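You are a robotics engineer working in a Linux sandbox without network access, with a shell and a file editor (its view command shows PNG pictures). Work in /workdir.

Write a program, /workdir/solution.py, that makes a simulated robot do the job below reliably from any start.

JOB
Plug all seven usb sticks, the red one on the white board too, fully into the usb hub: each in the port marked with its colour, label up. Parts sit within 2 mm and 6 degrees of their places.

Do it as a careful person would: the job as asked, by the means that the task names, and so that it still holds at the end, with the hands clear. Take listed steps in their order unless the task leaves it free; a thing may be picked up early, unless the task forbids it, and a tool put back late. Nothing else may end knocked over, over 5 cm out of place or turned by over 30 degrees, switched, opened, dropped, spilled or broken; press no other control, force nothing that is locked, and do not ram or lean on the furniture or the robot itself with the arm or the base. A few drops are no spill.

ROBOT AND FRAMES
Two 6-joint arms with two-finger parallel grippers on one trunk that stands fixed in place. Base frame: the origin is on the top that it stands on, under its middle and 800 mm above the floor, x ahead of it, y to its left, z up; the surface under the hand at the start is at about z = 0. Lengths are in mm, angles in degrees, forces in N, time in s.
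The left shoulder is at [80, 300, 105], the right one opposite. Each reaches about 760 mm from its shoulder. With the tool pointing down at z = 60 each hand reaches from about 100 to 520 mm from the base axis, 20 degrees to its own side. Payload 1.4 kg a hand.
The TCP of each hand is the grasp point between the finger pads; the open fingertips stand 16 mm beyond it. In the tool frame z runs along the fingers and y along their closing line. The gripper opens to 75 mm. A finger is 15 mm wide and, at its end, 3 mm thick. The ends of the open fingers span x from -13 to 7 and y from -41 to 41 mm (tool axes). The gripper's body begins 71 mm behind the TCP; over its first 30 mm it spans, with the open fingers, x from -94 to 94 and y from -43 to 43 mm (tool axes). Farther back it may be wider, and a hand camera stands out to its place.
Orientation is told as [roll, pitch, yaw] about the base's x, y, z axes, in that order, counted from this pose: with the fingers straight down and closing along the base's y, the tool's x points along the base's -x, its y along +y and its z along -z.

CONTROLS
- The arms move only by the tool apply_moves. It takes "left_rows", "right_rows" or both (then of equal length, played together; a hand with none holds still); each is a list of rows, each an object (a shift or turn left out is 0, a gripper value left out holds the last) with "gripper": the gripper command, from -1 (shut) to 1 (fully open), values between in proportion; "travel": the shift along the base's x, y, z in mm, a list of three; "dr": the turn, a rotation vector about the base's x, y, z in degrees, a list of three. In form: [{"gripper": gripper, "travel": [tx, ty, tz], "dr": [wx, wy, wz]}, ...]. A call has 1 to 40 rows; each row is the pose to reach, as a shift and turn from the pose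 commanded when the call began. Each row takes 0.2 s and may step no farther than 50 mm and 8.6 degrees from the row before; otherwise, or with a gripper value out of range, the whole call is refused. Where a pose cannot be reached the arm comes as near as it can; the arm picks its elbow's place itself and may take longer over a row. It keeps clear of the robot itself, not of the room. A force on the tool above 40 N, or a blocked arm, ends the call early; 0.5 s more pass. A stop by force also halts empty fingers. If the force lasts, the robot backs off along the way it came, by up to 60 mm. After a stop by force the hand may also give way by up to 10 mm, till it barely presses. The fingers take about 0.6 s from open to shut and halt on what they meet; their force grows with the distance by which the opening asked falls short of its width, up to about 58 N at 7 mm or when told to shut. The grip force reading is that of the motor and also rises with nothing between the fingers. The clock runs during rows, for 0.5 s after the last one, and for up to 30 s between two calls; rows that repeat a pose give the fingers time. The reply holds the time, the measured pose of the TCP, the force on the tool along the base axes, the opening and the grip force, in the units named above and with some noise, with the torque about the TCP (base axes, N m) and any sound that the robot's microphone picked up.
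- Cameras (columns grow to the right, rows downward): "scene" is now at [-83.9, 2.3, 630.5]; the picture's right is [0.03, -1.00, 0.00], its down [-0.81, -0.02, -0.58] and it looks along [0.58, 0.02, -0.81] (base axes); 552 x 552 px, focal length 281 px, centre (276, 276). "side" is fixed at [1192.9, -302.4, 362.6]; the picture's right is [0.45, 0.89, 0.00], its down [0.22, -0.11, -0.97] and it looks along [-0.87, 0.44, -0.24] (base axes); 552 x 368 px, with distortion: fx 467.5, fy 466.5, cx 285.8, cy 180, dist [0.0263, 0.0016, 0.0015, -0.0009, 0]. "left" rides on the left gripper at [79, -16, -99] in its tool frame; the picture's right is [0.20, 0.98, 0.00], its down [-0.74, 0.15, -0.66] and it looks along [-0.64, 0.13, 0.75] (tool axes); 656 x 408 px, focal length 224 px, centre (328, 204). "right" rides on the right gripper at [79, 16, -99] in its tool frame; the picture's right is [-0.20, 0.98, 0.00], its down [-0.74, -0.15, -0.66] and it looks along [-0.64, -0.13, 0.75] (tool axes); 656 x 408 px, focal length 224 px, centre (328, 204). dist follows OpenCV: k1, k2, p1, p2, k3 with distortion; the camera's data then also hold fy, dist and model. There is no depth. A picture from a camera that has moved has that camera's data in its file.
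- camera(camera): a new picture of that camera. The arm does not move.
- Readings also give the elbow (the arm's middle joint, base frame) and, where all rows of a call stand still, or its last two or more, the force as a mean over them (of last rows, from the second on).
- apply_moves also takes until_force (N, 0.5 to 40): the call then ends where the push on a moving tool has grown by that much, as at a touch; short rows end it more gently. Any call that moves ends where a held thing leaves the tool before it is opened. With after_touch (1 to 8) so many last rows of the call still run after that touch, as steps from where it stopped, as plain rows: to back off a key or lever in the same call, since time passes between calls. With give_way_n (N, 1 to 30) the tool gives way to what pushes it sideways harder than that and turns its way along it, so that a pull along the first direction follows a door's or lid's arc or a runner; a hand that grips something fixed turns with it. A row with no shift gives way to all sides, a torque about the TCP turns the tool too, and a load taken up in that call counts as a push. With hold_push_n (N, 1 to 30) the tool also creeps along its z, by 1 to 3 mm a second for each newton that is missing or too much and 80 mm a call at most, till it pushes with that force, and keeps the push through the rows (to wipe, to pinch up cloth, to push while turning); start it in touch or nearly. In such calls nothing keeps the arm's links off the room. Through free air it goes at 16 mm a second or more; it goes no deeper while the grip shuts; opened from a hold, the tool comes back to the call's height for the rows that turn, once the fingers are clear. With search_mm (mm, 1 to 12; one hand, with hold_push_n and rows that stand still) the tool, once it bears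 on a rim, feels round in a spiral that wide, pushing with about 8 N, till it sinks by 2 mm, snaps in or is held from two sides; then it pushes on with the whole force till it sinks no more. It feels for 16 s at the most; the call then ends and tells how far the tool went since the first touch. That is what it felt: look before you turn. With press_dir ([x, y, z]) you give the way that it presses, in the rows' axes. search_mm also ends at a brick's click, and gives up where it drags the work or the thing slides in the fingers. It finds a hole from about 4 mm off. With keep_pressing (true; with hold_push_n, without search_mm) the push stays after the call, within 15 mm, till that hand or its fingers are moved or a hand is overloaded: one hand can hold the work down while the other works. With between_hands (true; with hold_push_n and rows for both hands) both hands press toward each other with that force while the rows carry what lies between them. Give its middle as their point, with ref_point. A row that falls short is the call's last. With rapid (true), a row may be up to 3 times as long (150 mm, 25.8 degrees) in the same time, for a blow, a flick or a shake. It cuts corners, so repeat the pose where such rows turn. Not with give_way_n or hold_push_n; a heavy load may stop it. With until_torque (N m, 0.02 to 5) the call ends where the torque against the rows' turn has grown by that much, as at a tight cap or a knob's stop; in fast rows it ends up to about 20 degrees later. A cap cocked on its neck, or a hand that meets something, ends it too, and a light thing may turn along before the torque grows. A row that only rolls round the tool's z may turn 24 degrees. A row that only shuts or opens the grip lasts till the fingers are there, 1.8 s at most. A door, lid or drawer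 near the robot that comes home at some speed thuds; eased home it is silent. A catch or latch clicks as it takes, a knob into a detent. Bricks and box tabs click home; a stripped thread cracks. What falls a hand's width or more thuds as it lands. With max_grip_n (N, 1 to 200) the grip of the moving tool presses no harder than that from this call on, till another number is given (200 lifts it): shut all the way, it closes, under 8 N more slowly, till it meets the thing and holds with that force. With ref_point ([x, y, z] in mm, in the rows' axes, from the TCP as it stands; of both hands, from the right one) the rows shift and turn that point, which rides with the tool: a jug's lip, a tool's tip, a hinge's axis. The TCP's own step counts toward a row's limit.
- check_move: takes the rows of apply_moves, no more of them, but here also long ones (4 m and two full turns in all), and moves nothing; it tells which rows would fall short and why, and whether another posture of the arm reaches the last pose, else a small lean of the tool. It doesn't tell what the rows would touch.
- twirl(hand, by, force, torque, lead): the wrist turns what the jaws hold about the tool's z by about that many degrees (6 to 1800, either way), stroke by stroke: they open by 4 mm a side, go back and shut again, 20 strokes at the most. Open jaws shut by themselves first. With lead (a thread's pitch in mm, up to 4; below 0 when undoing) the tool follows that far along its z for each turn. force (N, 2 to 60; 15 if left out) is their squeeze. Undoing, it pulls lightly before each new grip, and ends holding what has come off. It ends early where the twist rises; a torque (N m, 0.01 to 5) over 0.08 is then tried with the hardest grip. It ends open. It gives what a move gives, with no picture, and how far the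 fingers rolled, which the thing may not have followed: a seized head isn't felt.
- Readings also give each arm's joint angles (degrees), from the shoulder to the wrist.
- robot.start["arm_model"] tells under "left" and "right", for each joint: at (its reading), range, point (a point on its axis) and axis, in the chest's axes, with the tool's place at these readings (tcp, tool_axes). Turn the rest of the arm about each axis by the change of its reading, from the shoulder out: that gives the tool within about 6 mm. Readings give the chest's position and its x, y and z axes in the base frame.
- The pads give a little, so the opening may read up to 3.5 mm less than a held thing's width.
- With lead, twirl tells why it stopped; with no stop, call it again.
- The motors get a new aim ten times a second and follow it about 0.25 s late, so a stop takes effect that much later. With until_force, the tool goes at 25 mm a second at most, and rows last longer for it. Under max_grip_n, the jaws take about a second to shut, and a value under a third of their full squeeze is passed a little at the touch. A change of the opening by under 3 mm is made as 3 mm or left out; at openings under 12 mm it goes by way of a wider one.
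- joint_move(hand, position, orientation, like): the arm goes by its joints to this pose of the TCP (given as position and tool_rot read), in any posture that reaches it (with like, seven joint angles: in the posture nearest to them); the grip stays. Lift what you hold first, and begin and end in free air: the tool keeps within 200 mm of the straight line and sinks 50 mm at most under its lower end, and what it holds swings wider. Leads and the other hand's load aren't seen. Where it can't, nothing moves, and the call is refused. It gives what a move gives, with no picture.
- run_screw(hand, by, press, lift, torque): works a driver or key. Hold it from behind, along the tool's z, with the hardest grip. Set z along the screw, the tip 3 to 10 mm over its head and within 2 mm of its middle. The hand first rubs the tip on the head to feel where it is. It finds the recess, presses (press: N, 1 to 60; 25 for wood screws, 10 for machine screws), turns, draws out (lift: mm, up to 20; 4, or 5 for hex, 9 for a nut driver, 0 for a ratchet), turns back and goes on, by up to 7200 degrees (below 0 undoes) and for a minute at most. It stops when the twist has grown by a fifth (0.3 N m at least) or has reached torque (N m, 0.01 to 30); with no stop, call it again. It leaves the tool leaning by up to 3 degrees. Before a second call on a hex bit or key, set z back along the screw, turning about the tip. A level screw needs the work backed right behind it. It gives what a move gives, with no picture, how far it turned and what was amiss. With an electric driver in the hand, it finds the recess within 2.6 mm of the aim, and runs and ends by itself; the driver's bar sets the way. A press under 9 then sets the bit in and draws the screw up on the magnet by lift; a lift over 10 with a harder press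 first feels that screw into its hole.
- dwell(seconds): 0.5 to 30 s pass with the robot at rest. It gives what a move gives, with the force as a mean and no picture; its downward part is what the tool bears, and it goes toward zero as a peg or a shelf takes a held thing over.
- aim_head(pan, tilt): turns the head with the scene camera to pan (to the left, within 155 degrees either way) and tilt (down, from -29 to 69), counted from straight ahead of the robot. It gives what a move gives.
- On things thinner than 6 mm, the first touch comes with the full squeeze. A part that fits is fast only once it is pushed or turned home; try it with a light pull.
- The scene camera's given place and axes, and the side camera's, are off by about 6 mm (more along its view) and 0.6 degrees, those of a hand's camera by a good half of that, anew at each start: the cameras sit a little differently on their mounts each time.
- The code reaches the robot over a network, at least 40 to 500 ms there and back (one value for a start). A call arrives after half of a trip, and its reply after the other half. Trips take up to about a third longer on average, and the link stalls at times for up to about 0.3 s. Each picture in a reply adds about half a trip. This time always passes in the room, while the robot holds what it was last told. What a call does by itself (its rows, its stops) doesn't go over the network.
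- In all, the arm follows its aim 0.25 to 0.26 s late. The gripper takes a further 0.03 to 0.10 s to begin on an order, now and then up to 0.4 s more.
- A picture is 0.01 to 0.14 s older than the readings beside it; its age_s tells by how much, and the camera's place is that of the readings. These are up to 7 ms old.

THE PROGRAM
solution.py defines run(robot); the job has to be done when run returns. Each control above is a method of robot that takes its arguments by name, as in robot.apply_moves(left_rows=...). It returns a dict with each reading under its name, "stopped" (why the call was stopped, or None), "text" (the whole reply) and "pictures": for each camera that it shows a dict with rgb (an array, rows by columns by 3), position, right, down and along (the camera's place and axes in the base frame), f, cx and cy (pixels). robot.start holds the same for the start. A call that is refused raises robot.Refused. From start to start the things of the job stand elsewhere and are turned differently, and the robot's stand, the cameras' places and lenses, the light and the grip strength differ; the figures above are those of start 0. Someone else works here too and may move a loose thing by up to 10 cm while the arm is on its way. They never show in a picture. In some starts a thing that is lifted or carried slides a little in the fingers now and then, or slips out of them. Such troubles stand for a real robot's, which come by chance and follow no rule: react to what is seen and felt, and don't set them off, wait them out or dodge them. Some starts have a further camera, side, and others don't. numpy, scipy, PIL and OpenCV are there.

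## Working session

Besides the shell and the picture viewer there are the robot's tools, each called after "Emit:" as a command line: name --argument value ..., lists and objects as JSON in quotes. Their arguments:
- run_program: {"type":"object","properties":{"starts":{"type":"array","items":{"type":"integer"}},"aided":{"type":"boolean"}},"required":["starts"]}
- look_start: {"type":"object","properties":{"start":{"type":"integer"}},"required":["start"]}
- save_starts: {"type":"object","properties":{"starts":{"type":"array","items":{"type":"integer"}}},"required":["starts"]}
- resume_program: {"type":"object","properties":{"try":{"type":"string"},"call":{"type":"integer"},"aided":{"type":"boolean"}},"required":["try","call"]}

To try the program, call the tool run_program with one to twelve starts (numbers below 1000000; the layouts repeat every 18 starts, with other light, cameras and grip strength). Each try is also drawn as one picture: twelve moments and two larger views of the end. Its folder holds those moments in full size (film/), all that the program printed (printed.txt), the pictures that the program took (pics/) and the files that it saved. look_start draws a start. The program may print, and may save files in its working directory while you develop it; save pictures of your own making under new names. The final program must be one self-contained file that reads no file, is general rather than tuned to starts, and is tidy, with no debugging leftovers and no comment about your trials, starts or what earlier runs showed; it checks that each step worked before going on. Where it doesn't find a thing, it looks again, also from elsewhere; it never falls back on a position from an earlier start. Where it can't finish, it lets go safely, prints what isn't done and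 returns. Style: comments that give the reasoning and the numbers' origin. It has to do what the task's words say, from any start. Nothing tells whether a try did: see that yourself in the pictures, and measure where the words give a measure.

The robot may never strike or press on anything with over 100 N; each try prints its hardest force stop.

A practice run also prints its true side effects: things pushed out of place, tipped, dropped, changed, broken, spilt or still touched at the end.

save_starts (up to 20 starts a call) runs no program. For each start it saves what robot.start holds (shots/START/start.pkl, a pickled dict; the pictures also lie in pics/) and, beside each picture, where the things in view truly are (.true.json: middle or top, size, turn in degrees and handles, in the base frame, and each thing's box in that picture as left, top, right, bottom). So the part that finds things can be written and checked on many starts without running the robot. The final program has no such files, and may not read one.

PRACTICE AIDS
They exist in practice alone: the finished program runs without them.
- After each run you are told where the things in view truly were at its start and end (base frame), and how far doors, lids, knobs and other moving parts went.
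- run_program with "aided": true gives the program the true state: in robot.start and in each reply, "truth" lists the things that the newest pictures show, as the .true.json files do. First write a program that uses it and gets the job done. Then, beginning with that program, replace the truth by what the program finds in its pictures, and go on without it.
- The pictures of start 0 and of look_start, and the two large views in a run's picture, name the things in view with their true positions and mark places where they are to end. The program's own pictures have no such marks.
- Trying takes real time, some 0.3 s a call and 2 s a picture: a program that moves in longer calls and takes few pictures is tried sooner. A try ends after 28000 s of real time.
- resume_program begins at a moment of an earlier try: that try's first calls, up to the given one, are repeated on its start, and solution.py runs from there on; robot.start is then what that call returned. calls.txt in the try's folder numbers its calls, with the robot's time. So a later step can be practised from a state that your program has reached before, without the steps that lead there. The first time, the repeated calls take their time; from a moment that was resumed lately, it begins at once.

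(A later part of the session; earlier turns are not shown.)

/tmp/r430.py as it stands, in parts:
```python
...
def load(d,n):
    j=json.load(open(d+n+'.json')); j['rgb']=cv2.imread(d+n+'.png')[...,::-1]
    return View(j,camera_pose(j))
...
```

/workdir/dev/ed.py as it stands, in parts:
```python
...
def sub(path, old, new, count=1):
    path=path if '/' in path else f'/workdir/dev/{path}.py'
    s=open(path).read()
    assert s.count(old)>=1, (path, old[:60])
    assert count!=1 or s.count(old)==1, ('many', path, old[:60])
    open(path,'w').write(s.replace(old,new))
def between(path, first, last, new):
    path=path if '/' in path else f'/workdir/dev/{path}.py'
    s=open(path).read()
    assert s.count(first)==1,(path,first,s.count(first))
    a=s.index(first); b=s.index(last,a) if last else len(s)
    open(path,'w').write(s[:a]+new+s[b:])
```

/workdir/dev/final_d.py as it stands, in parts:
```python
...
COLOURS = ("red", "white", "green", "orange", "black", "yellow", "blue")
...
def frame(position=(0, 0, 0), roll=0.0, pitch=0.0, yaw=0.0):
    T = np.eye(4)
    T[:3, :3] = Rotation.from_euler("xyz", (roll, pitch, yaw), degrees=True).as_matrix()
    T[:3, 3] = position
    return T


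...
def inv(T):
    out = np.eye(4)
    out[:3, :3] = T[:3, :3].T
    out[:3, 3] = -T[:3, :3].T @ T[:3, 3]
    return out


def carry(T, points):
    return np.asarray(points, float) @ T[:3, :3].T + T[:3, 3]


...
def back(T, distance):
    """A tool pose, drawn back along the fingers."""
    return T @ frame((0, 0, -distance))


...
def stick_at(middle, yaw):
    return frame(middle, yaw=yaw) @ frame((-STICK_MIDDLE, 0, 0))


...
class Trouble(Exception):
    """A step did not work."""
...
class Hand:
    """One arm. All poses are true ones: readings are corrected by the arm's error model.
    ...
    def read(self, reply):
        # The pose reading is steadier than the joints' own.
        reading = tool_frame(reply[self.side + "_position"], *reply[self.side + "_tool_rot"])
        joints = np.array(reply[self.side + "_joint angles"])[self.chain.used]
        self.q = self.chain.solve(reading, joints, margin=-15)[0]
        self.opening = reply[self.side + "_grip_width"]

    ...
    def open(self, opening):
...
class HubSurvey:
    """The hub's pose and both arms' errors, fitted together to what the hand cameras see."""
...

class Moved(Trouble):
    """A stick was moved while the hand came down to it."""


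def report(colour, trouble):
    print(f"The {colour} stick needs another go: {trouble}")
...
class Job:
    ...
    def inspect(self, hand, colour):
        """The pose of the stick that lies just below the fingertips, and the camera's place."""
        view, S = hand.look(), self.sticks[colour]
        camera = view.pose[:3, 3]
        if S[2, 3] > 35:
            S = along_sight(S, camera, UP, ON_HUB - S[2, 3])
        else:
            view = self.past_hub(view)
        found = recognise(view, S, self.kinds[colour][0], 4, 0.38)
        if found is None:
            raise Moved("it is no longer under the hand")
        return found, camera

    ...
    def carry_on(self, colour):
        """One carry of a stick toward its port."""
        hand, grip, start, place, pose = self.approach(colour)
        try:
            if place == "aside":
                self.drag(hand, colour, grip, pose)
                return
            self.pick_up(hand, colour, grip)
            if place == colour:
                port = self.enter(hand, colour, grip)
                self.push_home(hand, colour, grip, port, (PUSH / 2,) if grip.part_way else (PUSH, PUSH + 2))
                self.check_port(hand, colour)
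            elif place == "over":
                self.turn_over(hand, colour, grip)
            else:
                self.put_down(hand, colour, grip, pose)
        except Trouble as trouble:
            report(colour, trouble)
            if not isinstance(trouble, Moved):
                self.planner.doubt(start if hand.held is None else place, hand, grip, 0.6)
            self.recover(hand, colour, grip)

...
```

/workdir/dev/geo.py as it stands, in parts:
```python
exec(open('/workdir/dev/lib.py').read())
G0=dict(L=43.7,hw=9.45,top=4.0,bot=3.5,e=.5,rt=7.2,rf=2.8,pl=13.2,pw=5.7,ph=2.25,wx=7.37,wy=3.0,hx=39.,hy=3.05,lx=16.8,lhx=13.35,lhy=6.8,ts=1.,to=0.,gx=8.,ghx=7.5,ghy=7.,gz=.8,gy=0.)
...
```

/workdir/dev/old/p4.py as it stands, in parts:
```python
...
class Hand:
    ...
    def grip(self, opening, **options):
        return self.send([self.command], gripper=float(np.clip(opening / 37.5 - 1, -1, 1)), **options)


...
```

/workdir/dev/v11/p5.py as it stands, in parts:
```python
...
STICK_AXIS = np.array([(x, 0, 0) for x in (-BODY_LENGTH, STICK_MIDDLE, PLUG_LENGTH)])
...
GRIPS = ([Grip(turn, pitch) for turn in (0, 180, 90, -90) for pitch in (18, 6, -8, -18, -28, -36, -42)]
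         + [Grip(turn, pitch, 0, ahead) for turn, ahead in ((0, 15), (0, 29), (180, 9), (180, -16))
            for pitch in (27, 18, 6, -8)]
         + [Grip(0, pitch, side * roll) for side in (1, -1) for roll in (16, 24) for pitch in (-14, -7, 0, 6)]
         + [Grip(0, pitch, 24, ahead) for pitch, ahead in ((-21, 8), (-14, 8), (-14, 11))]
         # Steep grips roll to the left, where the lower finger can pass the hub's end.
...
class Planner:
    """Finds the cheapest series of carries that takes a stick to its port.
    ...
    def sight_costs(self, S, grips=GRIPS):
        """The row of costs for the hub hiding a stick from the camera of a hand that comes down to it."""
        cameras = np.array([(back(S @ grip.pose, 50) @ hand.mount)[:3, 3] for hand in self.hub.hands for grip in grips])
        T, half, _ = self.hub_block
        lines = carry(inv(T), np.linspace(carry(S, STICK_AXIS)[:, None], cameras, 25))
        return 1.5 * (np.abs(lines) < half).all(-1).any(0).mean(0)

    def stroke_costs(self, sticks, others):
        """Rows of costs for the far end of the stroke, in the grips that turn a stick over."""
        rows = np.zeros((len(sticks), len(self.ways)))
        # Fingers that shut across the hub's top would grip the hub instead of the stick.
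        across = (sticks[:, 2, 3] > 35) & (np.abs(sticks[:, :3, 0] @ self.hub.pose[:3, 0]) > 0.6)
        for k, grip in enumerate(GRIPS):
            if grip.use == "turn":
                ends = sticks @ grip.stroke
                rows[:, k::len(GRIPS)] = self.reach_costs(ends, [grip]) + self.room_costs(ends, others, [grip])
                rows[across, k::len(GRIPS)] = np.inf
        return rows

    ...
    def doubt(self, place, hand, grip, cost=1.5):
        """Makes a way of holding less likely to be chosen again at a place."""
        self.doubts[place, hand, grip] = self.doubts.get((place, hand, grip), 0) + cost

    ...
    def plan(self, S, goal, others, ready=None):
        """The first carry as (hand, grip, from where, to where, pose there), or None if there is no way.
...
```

```bash
cd /workdir; sed -n 1,190p dev/p5.py; sed -n 238,400p dev/p5.py
```

```text
# ---------------------------------------------------------------------------- planning

PUSH = 18.0  # N; these plugs are home at about 14
ON_HUB = HUB_SIZE[2] + 4.25  # height of the middle of a stick that lies on the hub
# Things in the way are blocks: a frame, three half sizes and a radius by which the outline is widened.
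TABLE = frame((0, 0, -100)), (2000, 2000, 100), 0
# The trunk's foot, clamp and post as the hand cameras show them, with 5 mm to spare.
TRUNK = [(frame(), (0, 0, height), radius) for radius, height in ((65, 45), (52, 80), (30, 600))]
# The plates that the arms stand on.
PLATES = [(frame((60, y, 0)), (36, 100, 21), 0) for y in (300, -300)]
STICK_AXIS = np.array([(x, 0, 0) for x in (-BODY_LENGTH, STICK_MIDDLE, PLUG_LENGTH)])


def hand_points(opening):
    """Points along the edges of both fingers and of the gripper's body, and on the camera."""
    roots = np.array([(10, 0, -55), (10, 23, -55), (-50, 0, -38), (-50, 12, -38)])
    fronts = np.array([(-92, 0, -47), (-92, 23, -47)])
    edges = [np.linspace(a, b, 8).reshape(-1, 3)
             for a, b in ((BLADE[:4], BLADE[4:]), (BLADE[4:], roots), (roots[2:], fronts))]
    body = [(-94, y, z) for y in (-43, -14, 14, 43) for z in (-71, -101)]
    return np.vstack([*fingers(np.vstack(edges), opening), body, (94, -25, -85), (94, 0, -85), (94, 25, -85)])


def clearance(poses, points, blocks):
    """How far the points of a body keep from some blocks, for a stack of its poses."""
    def distance(beyond):
        return np.linalg.norm(np.maximum(beyond, 0), axis=-1) + np.minimum(beyond.max(-1), 0)

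    least = np.full(poses.shape[:-2], np.inf)
    for T, half, radius in blocks:
        beyond = np.abs(carry_each(inv(T) @ poses, points)) - half
        outline = distance(beyond[..., :2]) - radius
        least = np.minimum(least, distance(np.stack([outline, beyond[..., 2]], -1)).min(-1))
    return least


def stick_block(S):
    return S @ frame((STICK_MIDDLE, 0, 0)), ((BODY_LENGTH + PLUG_LENGTH) / 2, BODY_HALF_WIDTH, BODY_HALF_HEIGHT), 0


def above_table(S):
    """Far from the hub an arm's heights can be 10 mm off, but no stick lies below the table."""
    return raised(S, max(0, BODY_HALF_HEIGHT - S[2, 3]))


def place_name(S):
    return tuple(np.round(np.r_[middle_of(S)[:2], heading(S)] / 15))


class Grip:
    """A way to hold a stick; pose is the tool's pose in the stick's frame.

    At turn 0 the fingers' wedges point toward the plug, at 180 toward the tail, and at 90 either
    way the fingers close on the stick's ends. A rolled grip pinches two opposite long edges of
    the body, which friction holds up to about 45 degrees. It lets the wrist stand aside where
    a port lies close in front of the arm's foot. Where even the fingers have no room there, they
    hold the stick some mm farther ahead, and may then get it only part way in. A stick that lies
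    close to an arm's foot is taken by whichever end is farther from it.

    A grip's use is to carry, only to push on a stick that is in its port, or to turn one over.
    """

    def __init__(self, turn, pitch, roll=0, ahead=0, use="carry"):
        self.roll, self.endwise, self.use = roll, abs(turn) == 90, use
        self.part_way = roll != 0 and ahead > 0 and pitch > -20
        self.opening, self.release = (75, 70) if self.endwise else (30, 27) if roll else (40, 28)
        self.widths = (50, 60) if self.endwise else (16, 23)
        # At turn 0 the hold is just so far back that the wedges stay off the hub's upper edge.
        x = STICK_MIDDLE if self.endwise else -17 if turn else np.clip(-34 - pitch / 2 - abs(roll) / 5, -37, -31)
        # The fingertips' rounded ends touch the ground 1.5 mm before their outlines would.
        depth = 2 + 0.13 * abs(roll) - 1.5 * (use == "push") if roll else BODY_HALF_HEIGHT - 1.25
        tool = tool_frame((0, 0, 0), 0, pitch, turn)
        pad = carry(tool, TIP - (pitch / 10, 0, 0))
        tool[:3, 3] = x + ahead - pad[0], -pad[1], -depth - carry(tool, BLADE)[:, 2].min()
        self.pose = frame(roll=roll) @ tool
        # A stroke stands a flat stick on its long side. The hand can swing no farther without
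        # meeting the hub with its wedges at one end or the table with its camera at the other.
        self.stroke = on_edge(frame(), 84 * np.sign(turn))
        self.cost = (abs(pitch + 8) / 80 + abs(roll) / 40 + max(0, abs(roll) - 32) / 10 * (use == "carry")
                     + abs(ahead) / 20 + 0.6 * self.endwise)
        self.name = (turn, pitch, roll) + (ahead,) * bool(ahead)  # DEV

    def at_port(self, port, depth, y=0, z=0):
        """The pose to bring the stick to, for its plug's tip at a point of a port's frame.

        The first 5 mm of a port have play. Till then a steeply rolled hand also swings the stick's
        tail aside and up, which gains as much room for the camera as 8 more degrees of roll would.
        Where the tail would come down on an arm's foot, it is swung the more the farther out it is.
        """
        tight = self.roll != 0 and clearance(on_axis(port, -8), STICK_AXIS, PLATES) < 10
        share = np.clip((10 - depth) / 5, 0, 1) * (tight or abs(self.roll) > 28)
        swing = 6 * share + 2 * max(0, -depth) * tight
        return port @ frame((depth, y, z), 0, 4 * share, swing * np.sign(self.roll)) @ inv(PLUG_TIP)


class Poke:
    """The shut fingertips set on a stick's top at x, to drag it. In the planning it stands for a grip.

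    Leaning fingers may reach some mm beyond the stick's axis: if they miss its top, they then hook it.
    """

    opening = release = roll = 0

    def __init__(self, x, turn, roll, pitch, beyond=0):
        self.pose = frame(yaw=turn) @ tool_frame((0, 0, 0), roll, pitch)
        onward = beyond * self.pose[:2, 2] / np.linalg.norm(self.pose[:2, 2])
        self.pose[:2, 3] = (x, 0) + onward - carry(self.pose, TIP - (pitch / 10, 0, 0))[:2]
        self.pose[2, 3] = BODY_HALF_HEIGHT - carry(self.pose, fingers(BLADE, 0))[..., 2].min()
        self.cost = (abs(roll) + abs(pitch + 8)) / 80 + abs(x + 20) / 40
        self.name = ("poke", x, turn, roll, pitch)  # DEV


GRIPS = ([Grip(turn, pitch) for turn in (0, 180, 90, -90) for pitch in (18, 6, -8, -18, -28, -36, -42)]
         + [Grip(turn, pitch, 0, ahead) for turn, ahead in ((0, 15), (0, 29), (180, 9), (180, -16))
            for pitch in (27, 18, 6, -8)]
         + [Grip(0, pitch, side * roll) for side in (1, -1) for roll in (16, 24) for pitch in (-14, -7, 0, 6)]
         + [Grip(0, pitch, 24, ahead) for pitch, ahead in ((-21, 8), (-14, 8), (-14, 11))]
         # Steep grips roll to the left, where the lower finger can pass the hub's end.
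         + [Grip(0, pitch, 31) for pitch in (-14, -7, 0)]
         + [Grip(0, pitch, roll, -1) for roll in (-31, -33.5, -36, -38.5, -41, -44) for pitch in (0, 3, 6)]
         + [Grip(0, pitch, roll, -4, "push") for roll in (-31, -36, -41, -46) for pitch in (0, 4)]
         + [Grip(turn, 28, use="turn") for turn in (90, -90)])
POKES = [Poke(x, turn, *lean) for x in (-36, -20, -4) for turn in range(0, 360, 30)
         for lean in ((0, -8), (0, 18), (0, -35), (25, 0), (-25, 0), (45, 0), (-45, 0))]
# By the arm model, grips reach about 640 mm from an arm's axis, and shut fingers that lean far sideways about 745.
GRIP_REACH = 640.0
FAR_POKES = [Poke(-20, turn, roll, 0, 7) for turn in range(0, 360, 15) for roll in (45, -45, 54, -54, 62, -62)]


class Planner:
    """Finds the cheapest series of carries that takes a stick to its port.

    No one grip serves for every stick, and neither arm reaches everywhere, so a stick may be
    put down on the hub's top, a place known to be clear, and taken again another way. Costs
    count in carries; a row of them holds one for each hand and grip.
    """

    def __init__(self, hub):
        self.hub = hub
        self.ways = [(hand, grip) for hand in hub.hands for grip in GRIPS]
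        self.doubts, self.reachable = {}, set()
        self.hub_block = hub.pose @ frame((HUB_SIZE[0] / 2, 0, 0)), (HUB_SIZE[0] / 2, HUB_SIZE[1] / 2, HUB_SIZE[2]), 0
        ys = np.arange(-135, 136, 30)
        # The stick's weight acts about 19 mm behind its front face.
        flat = [frame((HUB_SIZE[0] / 2, y, ON_HUB), yaw=yaw) @ frame((19, 0, 0))
                for y in ys for yaw in range(0, 360, 30)]
        # For a rolled grip the tail lies aslant over the front edge, so that one finger can pass below it.
        edge = [frame((0, y - 10 * np.sign(yaw), ON_HUB), yaw=yaw) @ frame((27, 0, 0))
                for y in ys for yaw in (-55, -45, 45)]
        self.places = hub.pose @ np.array(flat + edge)
        self.costs = self.reach_costs(self.places) + self.room_costs(self.places, [])
        self.costs[len(flat):] += np.tile((0.3, 0.15, 0.15), len(ys))[:, None]
        self.costs[len(flat):] += self.only(lambda grip: grip.use != "turn")

    def only(self, test):
        """A row of costs that rules out the grips which fail a test."""
        return np.array([0 if test(grip) else np.inf for _, grip in self.ways])

    def reach_costs(self, sticks, grips=GRIPS):
        """Rows of costs for being near the limits of an arm."""
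        tools, rows = sticks[:, None] @ np.array([grip.pose for grip in grips]), []
        for hand in self.hub.hands:
            q, miss = hand.joints_for(tools)
            slack = np.minimum(q - hand.chain.low, hand.chain.high - q)
            camera = (tools @ hand.mount)[..., :2, 3]
            cost = (np.maximum(0, 1 - slack / 12) ** 2).sum(-1) + [grip.cost for grip in grips]
            # The camera must keep about 100 mm from the arm's foot and 60 from the trunk.
            for centre, room in ((hand.chain.foot, 135), ((0, 0), 95)):
                cost += np.maximum(0, room - np.linalg.norm(camera - centre, axis=-1)) / 60
            cost += np.maximum(0, -hand.outward * tools[..., 1, 3]) / 250
            # The robot judges by its readings whether the arm clears the trunk's post, and they can be 20 mm off.
            joints = hand.chain.forward(q + hand.bend(q))[1][..., 2:, :2]
            from_post = np.linalg.norm(np.linspace(joints[..., :-1, :], joints[..., 1:, :], 9), axis=-1).min((0, -1))
            rows.append(np.where((miss < 0.5) & (from_post > 68), cost + np.maximum(0, 100 - from_post) / 40, np.inf))
        return np.hstack(rows)

    def room_costs(self, sticks, others, grips=GRIPS, ported=False):
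        """Rows of costs for coming near the table, the trunk, the hub and other sticks."""
        blocks, rooms = [TABLE, *TRUNK, *PLATES, self.hub_block, *map(stick_block, others)], []
        for grip in grips:
            # Level fingertips are meant to touch what the stick lies on, so they count as lifted a little.
            tools = raised(sticks @ grip.pose, 0 if ported or grip.roll else 5)
            openings = (20, grip.release) if ported else (grip.opening,)
            rooms.append(clearance(tools, np.vstack([hand_points(opening) for opening in openings]), blocks))
        room = np.stack(rooms, -1)
        return np.tile(np.where(room > 0, np.maximum(0, 1 - room / 4.5) * 0.7, np.inf), 2)

    def sight_costs(self, S, grips=GRIPS):

    def doubt_costs(self, place, ways):
        return np.array([self.doubts.get((place, *way), 0) for way in ways])

    def plan(self, S, goal, others, ready=None):
        """The first carry as (hand, grip, from where, to where, pose there), or None if there is no way.

        The goal is the colour of a port, or "over" for a stick that has to be turned over. The other
        places are named as in source. The carry ready, for which a hand is already over the stick,
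        is preferred.
        """
        start, first = self.source(S, others)
        names, poses = [*range(len(self.places)), start, goal], [*self.places, S, S]
        rows = np.vstack([self.costs, first, self.only(lambda grip: grip.use == "turn")])
        if goal == "over":
            rows[:-1] += self.stroke_costs(np.array(poses[:-1]), others) + self.only(lambda grip: grip.use != "push")
        else:
            poses[-1] = self.hub.pose @ self.hub.port(goal)
            rows[-1] = self.port_costs(poses[-1], others)
            rows += self.only(lambda grip: grip.use == "carry")
        rows[-2] -= [0.4 * (way == ready) for way in self.ways]
        for other in others:
            if other[2, 3] > 35:
                rows[:-2][np.linalg.norm(self.places[:, :3, 3] - other[:3, 3], axis=1) < 110] = np.inf
        while True:
            carries = self.cheapest(rows + [self.doubt_costs(name, self.ways) for name in names])
            if carries is None:
                return None
            # The robot's own check has the last word; the port is the likeliest to fail it.
            stops = [(node, way) for way, *nodes in carries for node in nodes if names[node] != "over"][::-1]
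            for node, way in stops:
                if (names[node], way) not in self.reachable:
                    if not (self.can_plug if names[node] == goal else self.can_take)(*self.ways[way], poses[node]):
                        note("   blocked", names[node], self.ways[way][0].side, self.ways[way][1].name, quiet=True)  # DEV
                        self.doubt(names[node], *self.ways[way], np.inf)
                        break
                    self.reachable.add((names[node], way))
                    if names[node] == goal and self.grazes(*self.ways[way], poses[node]):
                        note("   grazes", names[node], self.ways[way][0].side, self.ways[way][1].name, quiet=True)  # DEV
                        self.doubt(goal, *self.ways[way])
                        break
            else:
                note("  plan", [(self.ways[w][0].side, self.ways[w][1].name, names[b] if b == len(names) - 1 else show(inv(self.hub.pose) @ poses[b])[[1, 5]].round().tolist()) for w, a, b in carries], quiet=True)  # DEV
                way, _, end = carries[0]
                return (*self.ways[way], start, names[end], poses[end])

    @staticmethod
    def cheapest(rows):
        """The carries (way, from, to) that lead from the last row but one to the last, five at most."""
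        total, steps = np.full(len(rows), np.inf), []
        total[-2] = 0
        for _ in range(5):
            taken = total[:, None] + rows + 1
            brought = taken.min(0) + rows
            total = brought.min(1)
            steps.append((taken.argmin(0), brought.argmin(1), total[-1]))
            total[-2:] = np.inf
        count = int(np.argmin([cost for _, _, cost in steps]))
        if not np.isfinite(steps[count][2]):
            return None
        carries, end = [], len(rows) - 1
        for origins, ways, _ in steps[count::-1]:
            carries.insert(0, (ways[end], origins[ways[end]], end))
            end = carries[0][1]
        return carries

    def plan_drag(self, S, others, ready, label_side=None):
        """A drag under the fingertips, told like a carry but with its shift for the pose, or None.

        A flat stick is dragged 60 mm toward open ground within reach. One that stands on its edge is
        pulled over, if there is room then away from its label_side, so that the label comes up.
        """
        standing, level, start = label_side is not None, above_table(S), place_name(S)
        shifts = np.array([(S @ frame(yaw=yaw))[:3, 0] for yaw in range(0, 360, 30)]) * (25 if standing else 60)
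        strokes = np.array([[frame(share * shift) @ level for share in (0, 0.5, 1)] for shift in shifts])
        # No grip gets within some 85 mm of an arm's axis, and pins stand behind the hub.
        shunned = [*((frame((*hand.chain.foot, 0)), (0, 0, 100), 85) for hand in self.hub.hands),
                   (self.hub.pose @ frame((130, 0, 0)), (40, HUB_SIZE[1] / 2, 20), 0)]
        room = np.minimum(60, clearance(strokes, STICK_AXIS, [*TRUNK, *PLATES, self.hub_block, *shunned,
                                                             *map(stick_block, others)]))
        middles = carry_each(strokes, STICK_AXIS)[..., 1, :2]
        spare = GRIP_REACH - np.min([np.linalg.norm(middles - hand.chain.foot, axis=-1) for hand in self.hub.hands], 0)
        room, pokes = np.minimum(room, spare), FAR_POKES if spare[0, 0] < 50 else POKES
        useful = np.abs(shifts @ S[:3, 1]) > 20 if standing else room[:, 2] > room[:, 0] + 10
        useful &= room.min(1) > min(room[0, 0], 12) - 2
        if not useful.any():
            return None
        shifts, strokes = shifts[useful], raised(strokes[useful], EDGE_RISE * standing)
        worth = 1.5 * (shifts @ label_side > 0) if standing else -room[useful, 2] / 20
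        poses, ways = strokes.reshape(-1, 4, 4), [(hand, poke) for hand in self.hub.hands for poke in pokes]
        rows = self.reach_costs(poses, pokes) + self.room_costs(poses, others, pokes)
        rows = rows.reshape(len(shifts), 3, -1).max(1)
        rows += (worth[:, None] + self.sight_costs(level, pokes) + self.doubt_costs(start, ways)
                 - [0.4 * (way == ready) for way in ways])
        for way in np.argsort(rows.min(0))[:min(40, np.isfinite(rows.min(0)).sum())]:
            k = rows[:, way].argmin()
            if self.in_reach(*ways[way], strokes[k][::-1]):
                note("  drag", ways[way][0].side, ways[way][1].name, shifts[k].round(), room[useful][k].round(), quiet=True)  # DEV
                return (*ways[way], start, "aside", shifts[k])
            note("   blocked", "drag", ways[way][0].side, ways[way][1].name, quiet=True)  # DEV
            self.doubt(start, *ways[way], np.inf)
        return None

    def can_take(self, hand, grip, S):
        spots = [S @ frame((x, y, 0)) for x, y in ((-3, 0), (0, 3), (0, -3), (3, 0))]
        return (self.in_reach(hand, grip, spots)
                and (grip.use != "turn" or self.in_reach(hand, grip, spots @ grip.stroke)))

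    def can_plug(self, hand, grip, port):
        spots = (-7, 0), (-1, 4), (-1, -4), (PLUG_LENGTH + 3, 0)
        return self.in_reach(hand, grip, [grip.at_port(port, *spot) for spot in spots], PUSH)

    @staticmethod
    def grazes(hand, grip, port):
        """Whether the camera would touch the arm's foot at a port, which leaves the stick askew in it.

        The robot keeps its readings clear of itself, so it is asked about the true angles as well.
        """
        q = hand.joints_for(on_axis(port, PLUG_LENGTH + 2) @ grip.pose)[0]
        true = np.clip(q + hand.bend(q), hand.chain.low + 1, hand.chain.high - 1)
        return hand.route(grip.at_port(port, -7) @ grip.pose, [true]) is None

    def in_reach(self, hand, grip, sticks, push=0):
        """Whether the robot gets a stick to these poses, and can then push it on or else draw the hand back."""
        tools = np.array(sticks) @ grip.pose
        path = hand.joints_for(tools)[0]
        if push:
            path = np.vstack([path, path[-1] + hand.lead(path[-1], sticks[-1][:3, 3], push * sticks[-1][:3, 0])])
        else:
            path = np.vstack([path, hand.line(back(tools[-1], 70), start=path[-1])])
        # The other arm may be what is in the way.
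        return (hand.route(tools[0], path) is not None
                or hand.partner.park() and hand.route(tools[0], path) is not None)
```

View /tmp/ends.png

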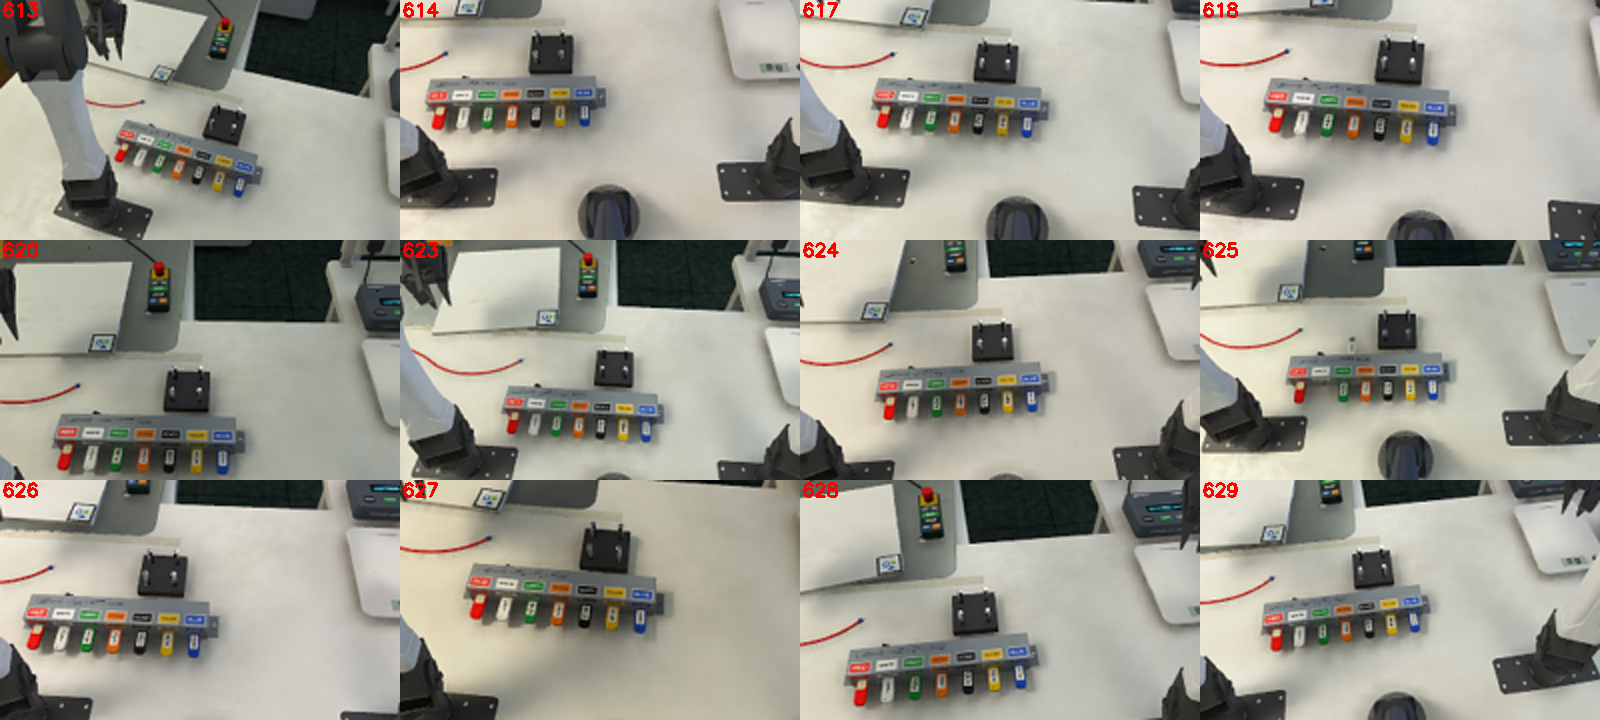

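```bash
cd /workdir; sed -n 275,400p dev/p6.py; grep -n "def recover" -A45 dev/p6.py
```

```text
        note("  depth", colour, round(matches[best][0], 2), best, fit and (round(fit[2], 2), offset(inv(port) @ fit[0] @ PLUG_TIP).round(1)), quiet=True)  # DEV
        return tip_in(port, fit[0])[0] if fit is not None and matches[best][0] > 0.3 else None

    # ------------------------------------------------------------------------ handling sticks

    def approach(self, colour):
        """Brings a hand over a stick, set for its next carry, and returns that carry."""
        ready = None
        for attempt in range(5):
            guess, goal, others = self.sticks[colour], self.goal(colour), self.others(colour)
            if goal == "flat":
                step = self.planner.plan_drag(guess, others, ready, self.label_sides[colour])
            else:
                step = self.planner.plan(guess, goal, others, ready) or self.planner.plan_drag(guess, others, ready)
            if step is None:
                raise Lost("there is no way to take it to its port")
            hand, grip = step[:2]
            over = back(guess @ grip.pose, 70)
            if (hand, grip) == ready and np.abs(gap(over, hand.pose)).max() < 20:
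                return step
            hand.partner.park()
            try:
                hand.travel(over, grip.opening)
            except Trouble as trouble:  # DEV: except Trouble:
                note("!! approach", colour, hand.side, grip.name, str(trouble)[:80])  # DEV
                self.planner.doubt(step[2], hand, grip)
                continue
            try:
                self.sticks[colour], ready = self.spot(hand, colour), (hand, grip)
            except Lost:
                # A second look at this place will then be taken from another side.
                self.planner.doubt(step[2], hand, grip)
                raise
            # Views from two postures disagree by a few mm, which must not change the plan to and fro.
            if np.abs(gap(self.sticks[colour], guess)).max() < 6 + 3 * attempt and goal == self.goal(colour) != "flat":
                return step
        raise Trouble("it does not stay in one place")

    def feel_ground(self, hand, grip, S):
        """How much higher than thought a stick lies, from touching the ground beside it with some 4 N."""
        for press in (5, 11, 17):
            hand.glide(raised(S @ grip.pose, -press), 6)
            rise = (carry(hand.pose, TIP) - carry(S @ grip.pose, TIP))[2]
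            note("  ground", press, round(rise, 1), "z", round(S[2, 3] + rise, 1), hand.force, quiet=True)  # DEV
            # An arm's heights are 10 mm off at most, so beyond that it has not come down.
            if rise > 15:
                break
            if rise > 2.5 - press:
                hand.follow(hand.line(raised(S @ grip.pose, rise + 3)))
                return rise
        raise Trouble("the fingers find no ground")

    def grasp(self, hand, grip, S, press):
        """Goes down to a stick, press mm beyond touching what it lies on, and shuts gently on it."""
        hand.glide(raised(S @ grip.pose, -press), 8)
        # The fingers centre and straighten the stick; the other errors of the hold remain.
        error = offset(inv(S @ grip.pose) @ hand.pose)
        # A sudden squeeze would twist the stick out of a steeply rolled grip.
        hand.close((5, 13, 20, 27, 36) if abs(grip.roll) > 32 else (5, 15, 200))
        note("  grasp", error.round(1), hand.opening, hand.force, quiet=True)  # DEV
        if not grip.widths[0] < hand.opening < grip.widths[1]:
            raise Trouble(f"the fingers shut to {hand.opening} mm")
        hand.held, hand.width = inv(grip.pose @ nudge(error * (1, 0, 1, 0, 1, 0))), hand.opening

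    def pick_up(self, hand, colour, grip):
        for _ in range(3):
            guess = self.sticks[colour]
            hand.settle(back(guess @ grip.pose, 24))
            S, camera = self.inspect(hand, colour)
            self.sticks[colour] = S
            if np.abs(gap(S, guess)).max() < 5:
                break
        if S[2, 3] < 35:
            S = self.sticks[colour] = along_sight(S, camera, UP, self.feel_ground(hand, grip, S))
        self.grasp(hand, grip, S, 0 if grip.roll else 1)
        del self.kinds[colour][1:]
        self.leads[colour] = []
        self.strays.pop(colour, None)
        hand.follow(hand.line(raised(hand.pose, 15), 6))

    def put_down(self, hand, colour, grip, place):
        hand.travel(raised(place @ inv(hand.held), 20))
        hand.settle(raised(place @ inv(hand.held), 12))
        hub = self.see_load(hand, colour, grip)[1]
        self.set_down(hand, grip, hub @ inv(self.hub.pose) @ place)
        self.sticks[colour] = place

    def turn_over(self, hand, colour, grip):
        """Rolls a stick that is held by its ends onto its long side, and with a second stroke onto its back."""
        S = self.sticks[colour]
        self.doubt_side(colour)
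        for stroke in range(2):
            if stroke:
                hand.travel(back(S @ grip.pose, 24), grip.opening)
                hand.settle(back(S @ grip.pose, 12))
                self.grasp(hand, grip, S, 0)
            end = S @ grip.stroke
            hand.travel(raised(end @ inv(hand.held), 20))
            hand.settle(raised(end @ inv(hand.held), 10))
            self.set_down(hand, grip, raised(end, -1.5))
            keep("turn", hand.look(), colour=colour, S=S)  # DEV

    def drag(self, hand, colour, poke, shift):
        """Pulls a stick along or over, under shut fingertips that press on its top with some 4 N."""
        S = raised(self.sticks[colour], EDGE_RISE * (self.goal(colour) == "flat"))
        hand.settle(raised(S @ poke.pose, 14))
        top = raised(S @ poke.pose, self.feel_ground(hand, poke, S) - 4)
        hand.glide(top, 6)
        self.sticks[colour] = frame(shift) @ self.sticks[colour]
        self.doubt_side(colour)
        hand.creep(hand.line(frame(shift) @ top, 4))
        self.let_go(hand, poke)

    def set_down(self, hand, grip, S):
        hand.glide(raised(S @ inv(hand.held), -1.5), 5)
        note("  set", gap(S @ inv(hand.held), hand.pose).round(1), hand.force, quiet=True)  # DEV
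        self.let_go(hand, grip)

    def let_go(self, hand, grip):
        hand.open(grip.release)
        hand.creep(hand.line(back(hand.true_pose(hand.aim), 24), 6))

    def press(self, hand, grip, port, steps):
        """Leads the held plug's tip through steps of (depth, y, z, push in N, shake) at a port."""
        steps = np.array(steps, float)
        sticks = np.array([grip.at_port(port, *step[:3]) for step in steps])
508:    def recover(self, hand, colour, grip):
509-        """After trouble: a stick that is still held goes back where it was taken from."""
510-        if colour in self.depths or hand.held is None:
511-            self.let_go(hand, grip)
512-            return
513-        if hand.opening < 5:
514-            # It fell out on the way, so most likely it lies below the hand.
515-            self.sticks[colour] = stick_at((*hand.pose[:2, 3], 4), heading(hand.pose @ hand.held))
516-            self.doubt_side(colour)
517-            self.let_go(hand, grip)
518-            with contextlib.suppress(Lost):
519-                self.sticks[colour] = self.spot(hand, colour)
520-            return
521-        port, place = self.hub.pose @ self.hub.port(colour), self.sticks[colour]
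522-        if np.linalg.norm(tip_in(port, hand.pose @ hand.held)) < 15:
523-            self.press(hand, grip, port, [(-8, 0, 0, force, 0) for force in (0, -1.5, -3, -1.5, 0)])
524-        hand.travel(raised(place @ inv(hand.held), 15))
525-        # The trouble may have shifted it in the fingers.
526-        with contextlib.suppress(Trouble):
527-            self.see_load(hand, colour, grip)
528-        self.doubt_side(colour)
529-        self.set_down(hand, grip, place)
530-
531-    def empty_hands(self):
532-        """A stick that can be brought nowhere is lowered till it touches something, and let go."""
533-        for hand in self.hands:
534-            if hand.held is not None:
535-                with contextlib.suppress(Trouble):
536-                    hand.follow(hand.line(raised(hand.pose, 12 - hand.pose[2, 3]), 10), until_force=8)
537-                hand.open(40)
538-
539-    def carry_on(self, colour):
540-        """One carry of a stick toward its port."""
541-        hand, grip, start, place, pose = self.approach(colour)
542-        note(colour, hand.side, grip.name, "to", place, quiet=True)  # DEV
543-        try:
544-            if place == "aside":
545-                self.drag(hand, colour, grip, pose)
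546-                return
547-            self.pick_up(hand, colour, grip)
548-            if place == colour:
549-                port = self.enter(hand, colour, grip)
550-                self.push_home(hand, colour, grip, port, (PUSH / 2,) if grip.part_way else (PUSH, PUSH + 2))
551-                self.check_port(hand, colour)
552-            elif place == "over":
553-                self.turn_over(hand, colour, grip)
```

```bash
cd /workdir; ls; ls tries 2>/dev/null | tail -15; d=$(ls -d tries/041* | grep 625 | head -1); echo $d; ls $d | head -30; head -30 $d/printed.txt
```

```text
dev
montage.py
pics
runs
shots
solution.py
start0

dev
montage.py
pics
runs
shots
solution.py
start0ls: cannot access 'tries/041*': No such file or directory
head: cannot open '/printed.txt' for reading: No such file or directory
```

```bash
cd /workdir; ls runs | tail -14; d=$(ls -d runs/041* | grep 625 | head -1); echo $d; ls $d | head -30; head -12 $d/printed.txt; sed -n 285,312p $d/calls.txt | cut -c1-200; ls $d/pics | sed -n 1,400p | tr '\n' ' ' | cut -c1-3000; cat /tmp/ends.py
```

```text
040_start536
040_start542
041_start613
041_start614
041_start617
041_start618
041_start620
041_start623
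041_start624
041_start625
041_start626
041_start627
041_start628
041_start629
runs/041_start625
calls.txt
film
film.png
pics
printed.txt
solution.py
The white stick needs another go: it is no longer under the hand
The white stick needs another go: it is no longer under the hand
The white stick needs another go: it is no longer under the hand
The white stick needs another go: it is no longer under the hand
The white stick needs another go: it is no longer under the hand
The white stick needs another go: it is no longer under the hand
The white stick needs another go: it is no longer under the hand
The white stick needs another go: it is no longer under the hand
The white stick needs another go: it is no longer under the hand
The white stick needs another go: it is no longer under the hand
The white stick needs another go: it is no longer under the hand
The white stick needs another go: it is no longer under the hand
285 453.5 s camera
286 455.2 s check_move
287 457.4 s apply_moves
288 457.4 s camera
289 458.8 s apply_moves
290 458.8 s check_move
291 460.4 s apply_moves
292 460.8 s check_move
293 460.8 s check_move
294 463.8 s apply_moves
295 464.8 s apply_moves
296 464.8 s camera
297 466.6 s check_move
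298 469.0 s apply_moves
299 469.0 s camera
300 470.4 s apply_moves
301 470.5 s check_move
302 472.0 s apply_moves
303 472.5 s check_move
304 472.6 s check_move
305 475.5 s apply_moves
306 476.5 s apply_moves
307 476.6 s camera
308 478.3 s check_move
309 480.7 s apply_moves
310 480.8 s check_move
311 482.5 s apply_moves
312 482.6 s camera
000_left.json 000_left.png 000_right.json 000_right.png 000_scene.json 000_scene.png 000_side.json 000_side.png 001_scene.json 001_scene.png 006_left.json 006_left.png 012_left.json 012_left.png 017_left.json 017_left.png 022_left.json 022_left.png 027_left.json 027_left.png 033_left.json 033_left.png 039_left.json 039_left.png 048_right.json 048_right.png 054_right.json 054_right.png 059_right.json 059_right.png 064_right.json 064_right.png 069_right.json 069_right.png 075_right.json 075_right.png 081_scene.json 081_scene.png 085_left.json 085_left.png 091_left.json 091_left.png 096_left.json 096_left.png 101_left.json 101_left.png 106_left.json 106_left.png 114_right.json 114_right.png 119_right.json 119_right.png 124_right.json 124_right.png 129_right.json 129_right.png 134_right.json 134_right.png 147_left.json 147_left.png 153_left.json 153_left.png 169_left.json 169_left.png 176_left.json 176_left.png 180_left.json 180_left.png 186_left.json 186_left.png 204_left.json 204_left.png 209_left.json 209_left.png 227_left.json 227_left.png 237_left.json 237_left.png 240_left.json 240_left.png 252_left.json 252_left.png 259_left.json 259_left.png 262_left.json 262_left.png 269_left.json 269_left.png 277_left.json 277_left.png 280_left.json 280_left.png 290_left.json 290_left.png 296_left.json 296_left.png 299_left.json 299_left.png 307_left.json 307_left.png 311_left.json 311_left.png 319_left.json 319_left.png 322_left.json 322_left.png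 330_left.json 330_left.png 333_left.json 333_left.png 342_left.json 342_left.png 347_left.json 347_left.png 355_left.json 355_left.png 358_left.json 358_left.png 367_left.json 367_left.png 370_left.json 370_left.png 378_left.json 378_left.png 383_left.json 383_left.png 392_left.json 392_left.png 397_left.json 397_left.png 405_left.json 405_left.png 408_left.json 408_left.png 417_left.json 417_left.png 420_left.json 420_left.png 428_left.json 428_left.png 431_left.json 431_left.png 439_left.json 439_left.png 442_left.json 442_left.png 451_left.json 451_left.png 454_left.json 454_left.png 462_left.json 462_left.png 465_left.json 465_left.png 473_left.json 473_left.png 477_left.json 477_left.png 485_left.json 485_left.png 488_left.json 488_left.png 496_left.json 496_left.png 499_left.json 499_left.png 507_left.json 507_left.png 511_left.json 511_left.png 525_right.json 525_right.png 528_right.json 528_right.png 543_right.json 543_right.png 552_right.json 552_right.png 555_right.json 555_right.png 561_right.json 561_right.png 570_right.json 570_right.png 573_right.json 573_right.png 587_right.json 587_right.png 594_right.json 594_right.png 598_right.json 598_right.png 604_right.json 604_right.png 617_left.json 617_left.png 624_left.json 624_left.png 640_left.json 640_left.png 647_left.json 647_left.png 650_left.json 650_left.png 659_left.json 659_left.png 697_right.json 697_right.png 700_right.json 700_right.png 720_right.json 720_right.png 732_left.json 732_left.png 737_left.json 737_left.png 750_left.json 750_left.p
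import glob,cv2,numpy as np,sys
ds=sorted(glob.glob(f'/workdir/runs/{sys.argv[1]}_start*'))
T=[]
for d in ds:
    f=sorted(glob.glob(d+'/film/*.png'))[-1]; im=cv2.imread(f)
    c=cv2.resize(im[150:270,215:415],(400,240),interpolation=cv2.INTER_CUBIC)
    cv2.putText(c,d[-3:],(2,16),0,0.6,(0,0,255),2); T.append(c)
while len(T)%4: T.append(T[0]*0)
cv2.imwrite('/tmp/ends.png',np.vstack([np.hstack(T[i:i+4]) for i in range(0,len(T),4)]))
print(im.shape)
```

```bash
cd /workdir; cp dev/p5.py /tmp/p5_old.py; python3 - <<'E'
exec(open('/workdir/dev/ed.py').read())
between('p5','    def sight_costs(self, S, grips=GRIPS):','    def stroke_costs','''    def sight_costs(self, S, grips=GRIPS):
        """The row of costs for the hub hiding a stick from the camera of a hand that has come down to it."""
        cameras = np.array([(back(S @ grip.pose, 24) @ hand.mount)[:3, 3] for hand in self.hub.hands for grip in grips])
        T, half, _ = self.hub_block
        points = carry(S, np.linspace(STICK_AXIS[0], STICK_AXIS[-1], 10))
        lines = carry(inv(T), np.linspace(points[:, None], cameras, 40))
        hidden = (np.abs(lines) < half).all(-1).any(0).mean(0)
        # With more than a third of it hidden, too little of a stick's pattern is left to know it by.
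        return 1.5 * hidden + 12 * np.maximum(0, hidden - 1 / 3)

''')
sub('p6','''class Moved(Trouble):
    """A stick was moved while the hand came down to it."""


''','')
sub('p6','raise Moved("it is no longer under the hand")','raise Trouble("it is not to be seen under the hand")')
sub('p6','''            if not isinstance(trouble, Moved):
                self.planner.doubt(start if hand.held is None else place, hand, grip, 0.6)
''','''            self.planner.doubt(start if hand.held is None else place, hand, grip, 0.6)
''')
E
ls shots | head -30 | tr '\n' ' '; ls shots/13 shots/13/pics; python3 -c "
import json;print(json.dumps(json.load(open('/workdir/shots/13/pics/000_scene.true.json')))[:1800])"
cat > /tmp/sight.py <<'E'
exec(open('/workdir/dev/lib.py').read())
class R: start=pickle.load(open('/workdir/shots/13/start.pkl','rb'))
hands=[Hand(R,s) for s in ('left','right')]; hands[0].partner,hands[1].partner=hands[::-1]
Hand.reaches=lambda self,p: np.ones(len(p),bool)
Planner.can_take=Planner.can_plug=lambda *a: True
Planner.grazes=lambda *a: False
Planner.in_reach=lambda *a: True
def old(self, S, grips=GRIPS):
    cameras = np.array([(back(S @ grip.pose, 50) @ hand.mount)[:3, 3] for hand in self.hub.hands for grip in grips])
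    T, half, _ = self.hub_block
    lines = carry(inv(T), np.linspace(carry(S, STICK_AXIS)[:, None], cameras, 25))
    return 1.5 * (np.abs(lines) < half).all(-1).any(0).mean(0)
new=Planner.sight_costs
hub=HubSurvey(hands,frame((160,80,0)),list(COLOURS)); P=Planner(hub)
for xy in ((249,120),(240,60),(260,160),(235,180)):
  for yaw in (0,45,90,180):
    S=stick_at((*xy,4.25),yaw)
    for f in (old,new):
        Planner.sight_costs=f
        t=time.time(); st=P.plan(S,'white',[])
        if st: print('    ->',xy,yaw,f.__name__,round(new(P,S)[P.ways.index(st[:2])],2),round(time.time()-t,2))
        else: print('none',xy,yaw)
E
python3 /tmp/sight.py
```

```text
0 1 10 11 12 13 14 15 16 17 2 3 4 5 6 7 8 9 shots/13:
pics
start.pkl

shots/13/pics:
000_left.json
000_left.png
000_left.true.json
000_right.json
000_right.png
000_right.true.json
000_scene.json
000_scene.png
000_scene.true.json
000_side.json
000_side.png
000_side.true.json
{"time_s": 0.0, "things": [{"name": "usb stick", "centre": [550.0, 373.0, 17.0], "size": [57.0, 20.0, 9.0], "yaw": -86.0, "tilt": 0, "foot_top_z": [13.0, 21.0], "box": [172, 198, 188, 204]}, {"name": "usb stick", "centre": [338.0, 163.0, 4.0], "size": [57.0, 20.0, 9.0], "yaw": -177.0, "tilt": 0, "foot_top_z": [0.0, 9.0], "box": [225, 241, 232, 255]}, {"name": "usb stick", "centre": [380.0, -285.0, 4.0], "size": [57.0, 20.0, 9.0], "yaw": 152.0, "tilt": 0, "foot_top_z": [0.0, 9.0], "box": [349, 232, 358, 245]}, {"name": "usb stick", "centre": [336.0, -161.0, 4.0], "size": [57.0, 20.0, 9.0], "yaw": -124.0, "tilt": 0, "foot_top_z": [0.0, 9.0], "box": [313, 243, 329, 254]}, {"name": "usb stick", "centre": [102.0, -62.0, 4.0], "size": [57.0, 20.0, 9.0], "yaw": 90.0, "tilt": 0, "foot_top_z": [0.0, 9.0], "box": [286, 310, 305, 316]}, {"name": "usb stick",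 "centre": [309.0, -80.0, 4.0], "size": [57.0, 20.0, 9.0], "yaw": 68.0, "tilt": 0, "foot_top_z": [0.0, 9.0], "box": [290, 250, 307, 259]}, {"name": "usb stick", "centre": [71.0, -163.0, 4.0], "size": [57.0, 20.0, 9.0], "yaw": 158.0, "tilt": 0, "foot_top_z": [0.0, 9.0], "box": [325, 314, 335, 333]}, {"name": "camera target plate", "centre": [408.0, 287.0, 14.0], "size": [54.0, 54.0, 2.0], "yaw": -88.0, "tilt": 0, "foot_top_z": [13.0, 14.0], "box": [187, 224, 204, 237]}, {"name": "crimp pin", "centre": [304.0, 244.0, 3.0], "size": [16.0, 8.0, 6.0], "yaw": -59.0, "tilt": 0, "foot_top_z": [0.0, 6.0]}, {"name": "copier copy key", "centre": [490.0, -460.0, 46.0], "handles": [[490.0, -460.0, 48.0]], "moves": "slides", "axis": [0.0, 0.0, -1.0], "now": -0.0, "shut_open": [0.0, 2.0], "box": [396, 205, 403, 210]}, {"name": "bench scale", "centre": [325.0, -450.0, 9.0], "size": [170.0, 220.0, 18.0], "yaw": -90.0, "tilt": 0, "foot_top_z": [
  plan [('left', (0, -8, 0), 'white')]
    -> (249, 120) 0 old 2.75 0.22
  plan [('left', (0, 6, 0), 'white')]
    -> (249, 120) 0 sight_costs 0.3 0.22
  plan [('left', (180, -28, 0), [-36.0, 30.0]), ('left', (0, -8, 0), 'white')]
    -> (249, 120) 45 old 0.0 0.22
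  plan [('left', (180, -28, 0), [-36.0, 30.0]), ('left', (0, -8, 0), 'white')]
    -> (249, 120) 45 sight_costs 0.0 0.24
  plan [('left', (180, -8, 0), [-84.0, -150.0]), ('left', (0, -8, 0), 'white')]
    -> (249, 120) 90 old 0.0 0.22
  plan [('left', (180, -8, 0), [-84.0, -150.0]), ('left', (0, -8, 0), 'white')]
    -> (249, 120) 90 sight_costs 0.0 0.22
  plan [('left', (180, 6, 0), [-84.0, -150.0]), ('left', (0, -8, 0), 'white')]
    -> (249, 120) 180 old 0.0 0.23
  plan [('left', (180, 6, 0), [-84.0, -150.0]), ('left', (0, -8, 0), 'white')]
    -> (249, 120) 180 sight_costs 0.0 0.2
  plan [('left', (0, -8, 0), 'white')]
    -> (240, 60) 0 old 5.45 0.22
  plan [('left', (0, 18, 0), [-84.0, -150.0]), ('left', (0, -8, 0), 'white')]
    -> (240, 60) 0 sight_costs 0.3 0.19
  plan [('left', (180, -42, 0), [-36.0, 30.0]), ('left', (0, -8, 0), 'white')]
    -> (240, 60) 45 old 0.0 0.19
  plan [('left', (180, -42, 0), [-36.0, 30.0]), ('left', (0, -8, 0), 'white')]
    -> (240, 60) 45 sight_costs 0.0 0.19
  plan [('left', (-90, -8, 0), [-92.0, -60.0]), ('left', (0, -8, 0), 'white')]
    -> (240, 60) 90 old 9.5 0.2
  plan [('left', (-90, 6, 0), [-94.0, -90.0]), ('left', (0, -8, 0), 'white')]
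    -> (240, 60) 90 sight_costs 0.0 0.23
  plan [('left', (180, -8, 0), [-84.0, -150.0]), ('left', (0, -8, 0), 'white')]
    -> (240, 60) 180 old 2.75 0.23
  plan [('right', (0, -8, 0), 'white')]
    -> (240, 60) 180 sight_costs 0.0 0.23
  plan [('left', (0, -8, 0), 'white')]
    -> (260, 160) 0 old 0.3 0.21
  plan [('left', (0, -8, 0), 'white')]
    -> (260, 160) 0 sight_costs 0.3 0.2
  plan [('left', (0, -8, 0), 'white')]
    -> (260, 160) 45 old 0.0 0.19
  plan [('left', (0, -8, 0), 'white')]
    -> (260, 160) 45 sight_costs 0.0 0.19
  plan [('left', (180, -8, 0), [-84.0, -150.0]), ('left', (0, -8, 0), 'white')]
    -> (260, 160) 90 old 0.0 0.17
  plan [('left', (180, -8, 0), [-84.0, -150.0]), ('left', (0, -8, 0), 'white')]
    -> (260, 160) 90 sight_costs 0.0 0.19
  plan [('left', (180, -8, 0), [-84.0, -150.0]), ('left', (0, -8, 0), 'white')]
    -> (260, 160) 180 old 0.15 0.24
  plan [('left', (180, -8, 0), [-84.0, -150.0]), ('left', (0, -8, 0), 'white')]
    -> (260, 160) 180 sight_costs 0.15 0.23
  plan [('left', (0, 6, 0, 15), [-84.0, -150.0]), ('left', (0, -8, 0), 'white')]
    -> (235, 180) 0 old 1.4 0.18
  plan [('left', (0, 18, 0, 15), [-36.0, 30.0]), ('left', (0, -8, 0), 'white')]
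    -> (235, 180) 0 sight_costs 0.3 0.25
  plan [('left', (0, 6, 0, 29), [-36.0, 30.0]), ('left', (0, -8, 0), 'white')]
    -> (235, 180) 45 old 0.0 0.23
  plan [('left', (0, 6, 0, 29), [-36.0, 30.0]), ('left', (0, -8, 0), 'white')]
    -> (235, 180) 45 sight_costs 0.0 0.2
  plan [('left', (-90, 6, 0), [-94.0, -90.0]), ('left', (0, -8, 0), 'white')]
    -> (235, 180) 90 old 0.0 0.2
  plan [('left', (-90, 6, 0), [-94.0, -90.0]), ('left', (0, -8, 0), 'white')]
    -> (235, 180) 90 sight_costs 0.0 0.2
  plan [('left', (180, -8, 0), [-84.0, -150.0]), ('left', (0, -8, 0), 'white')]
    -> (235, 180) 180 old 5.45 0.18
  plan [('left', (180, 6, 0), [-84.0, -150.0]), ('left', (0, -8, 0), 'white')]
    -> (235, 180) 180 sight_costs 0.45 0.2
```

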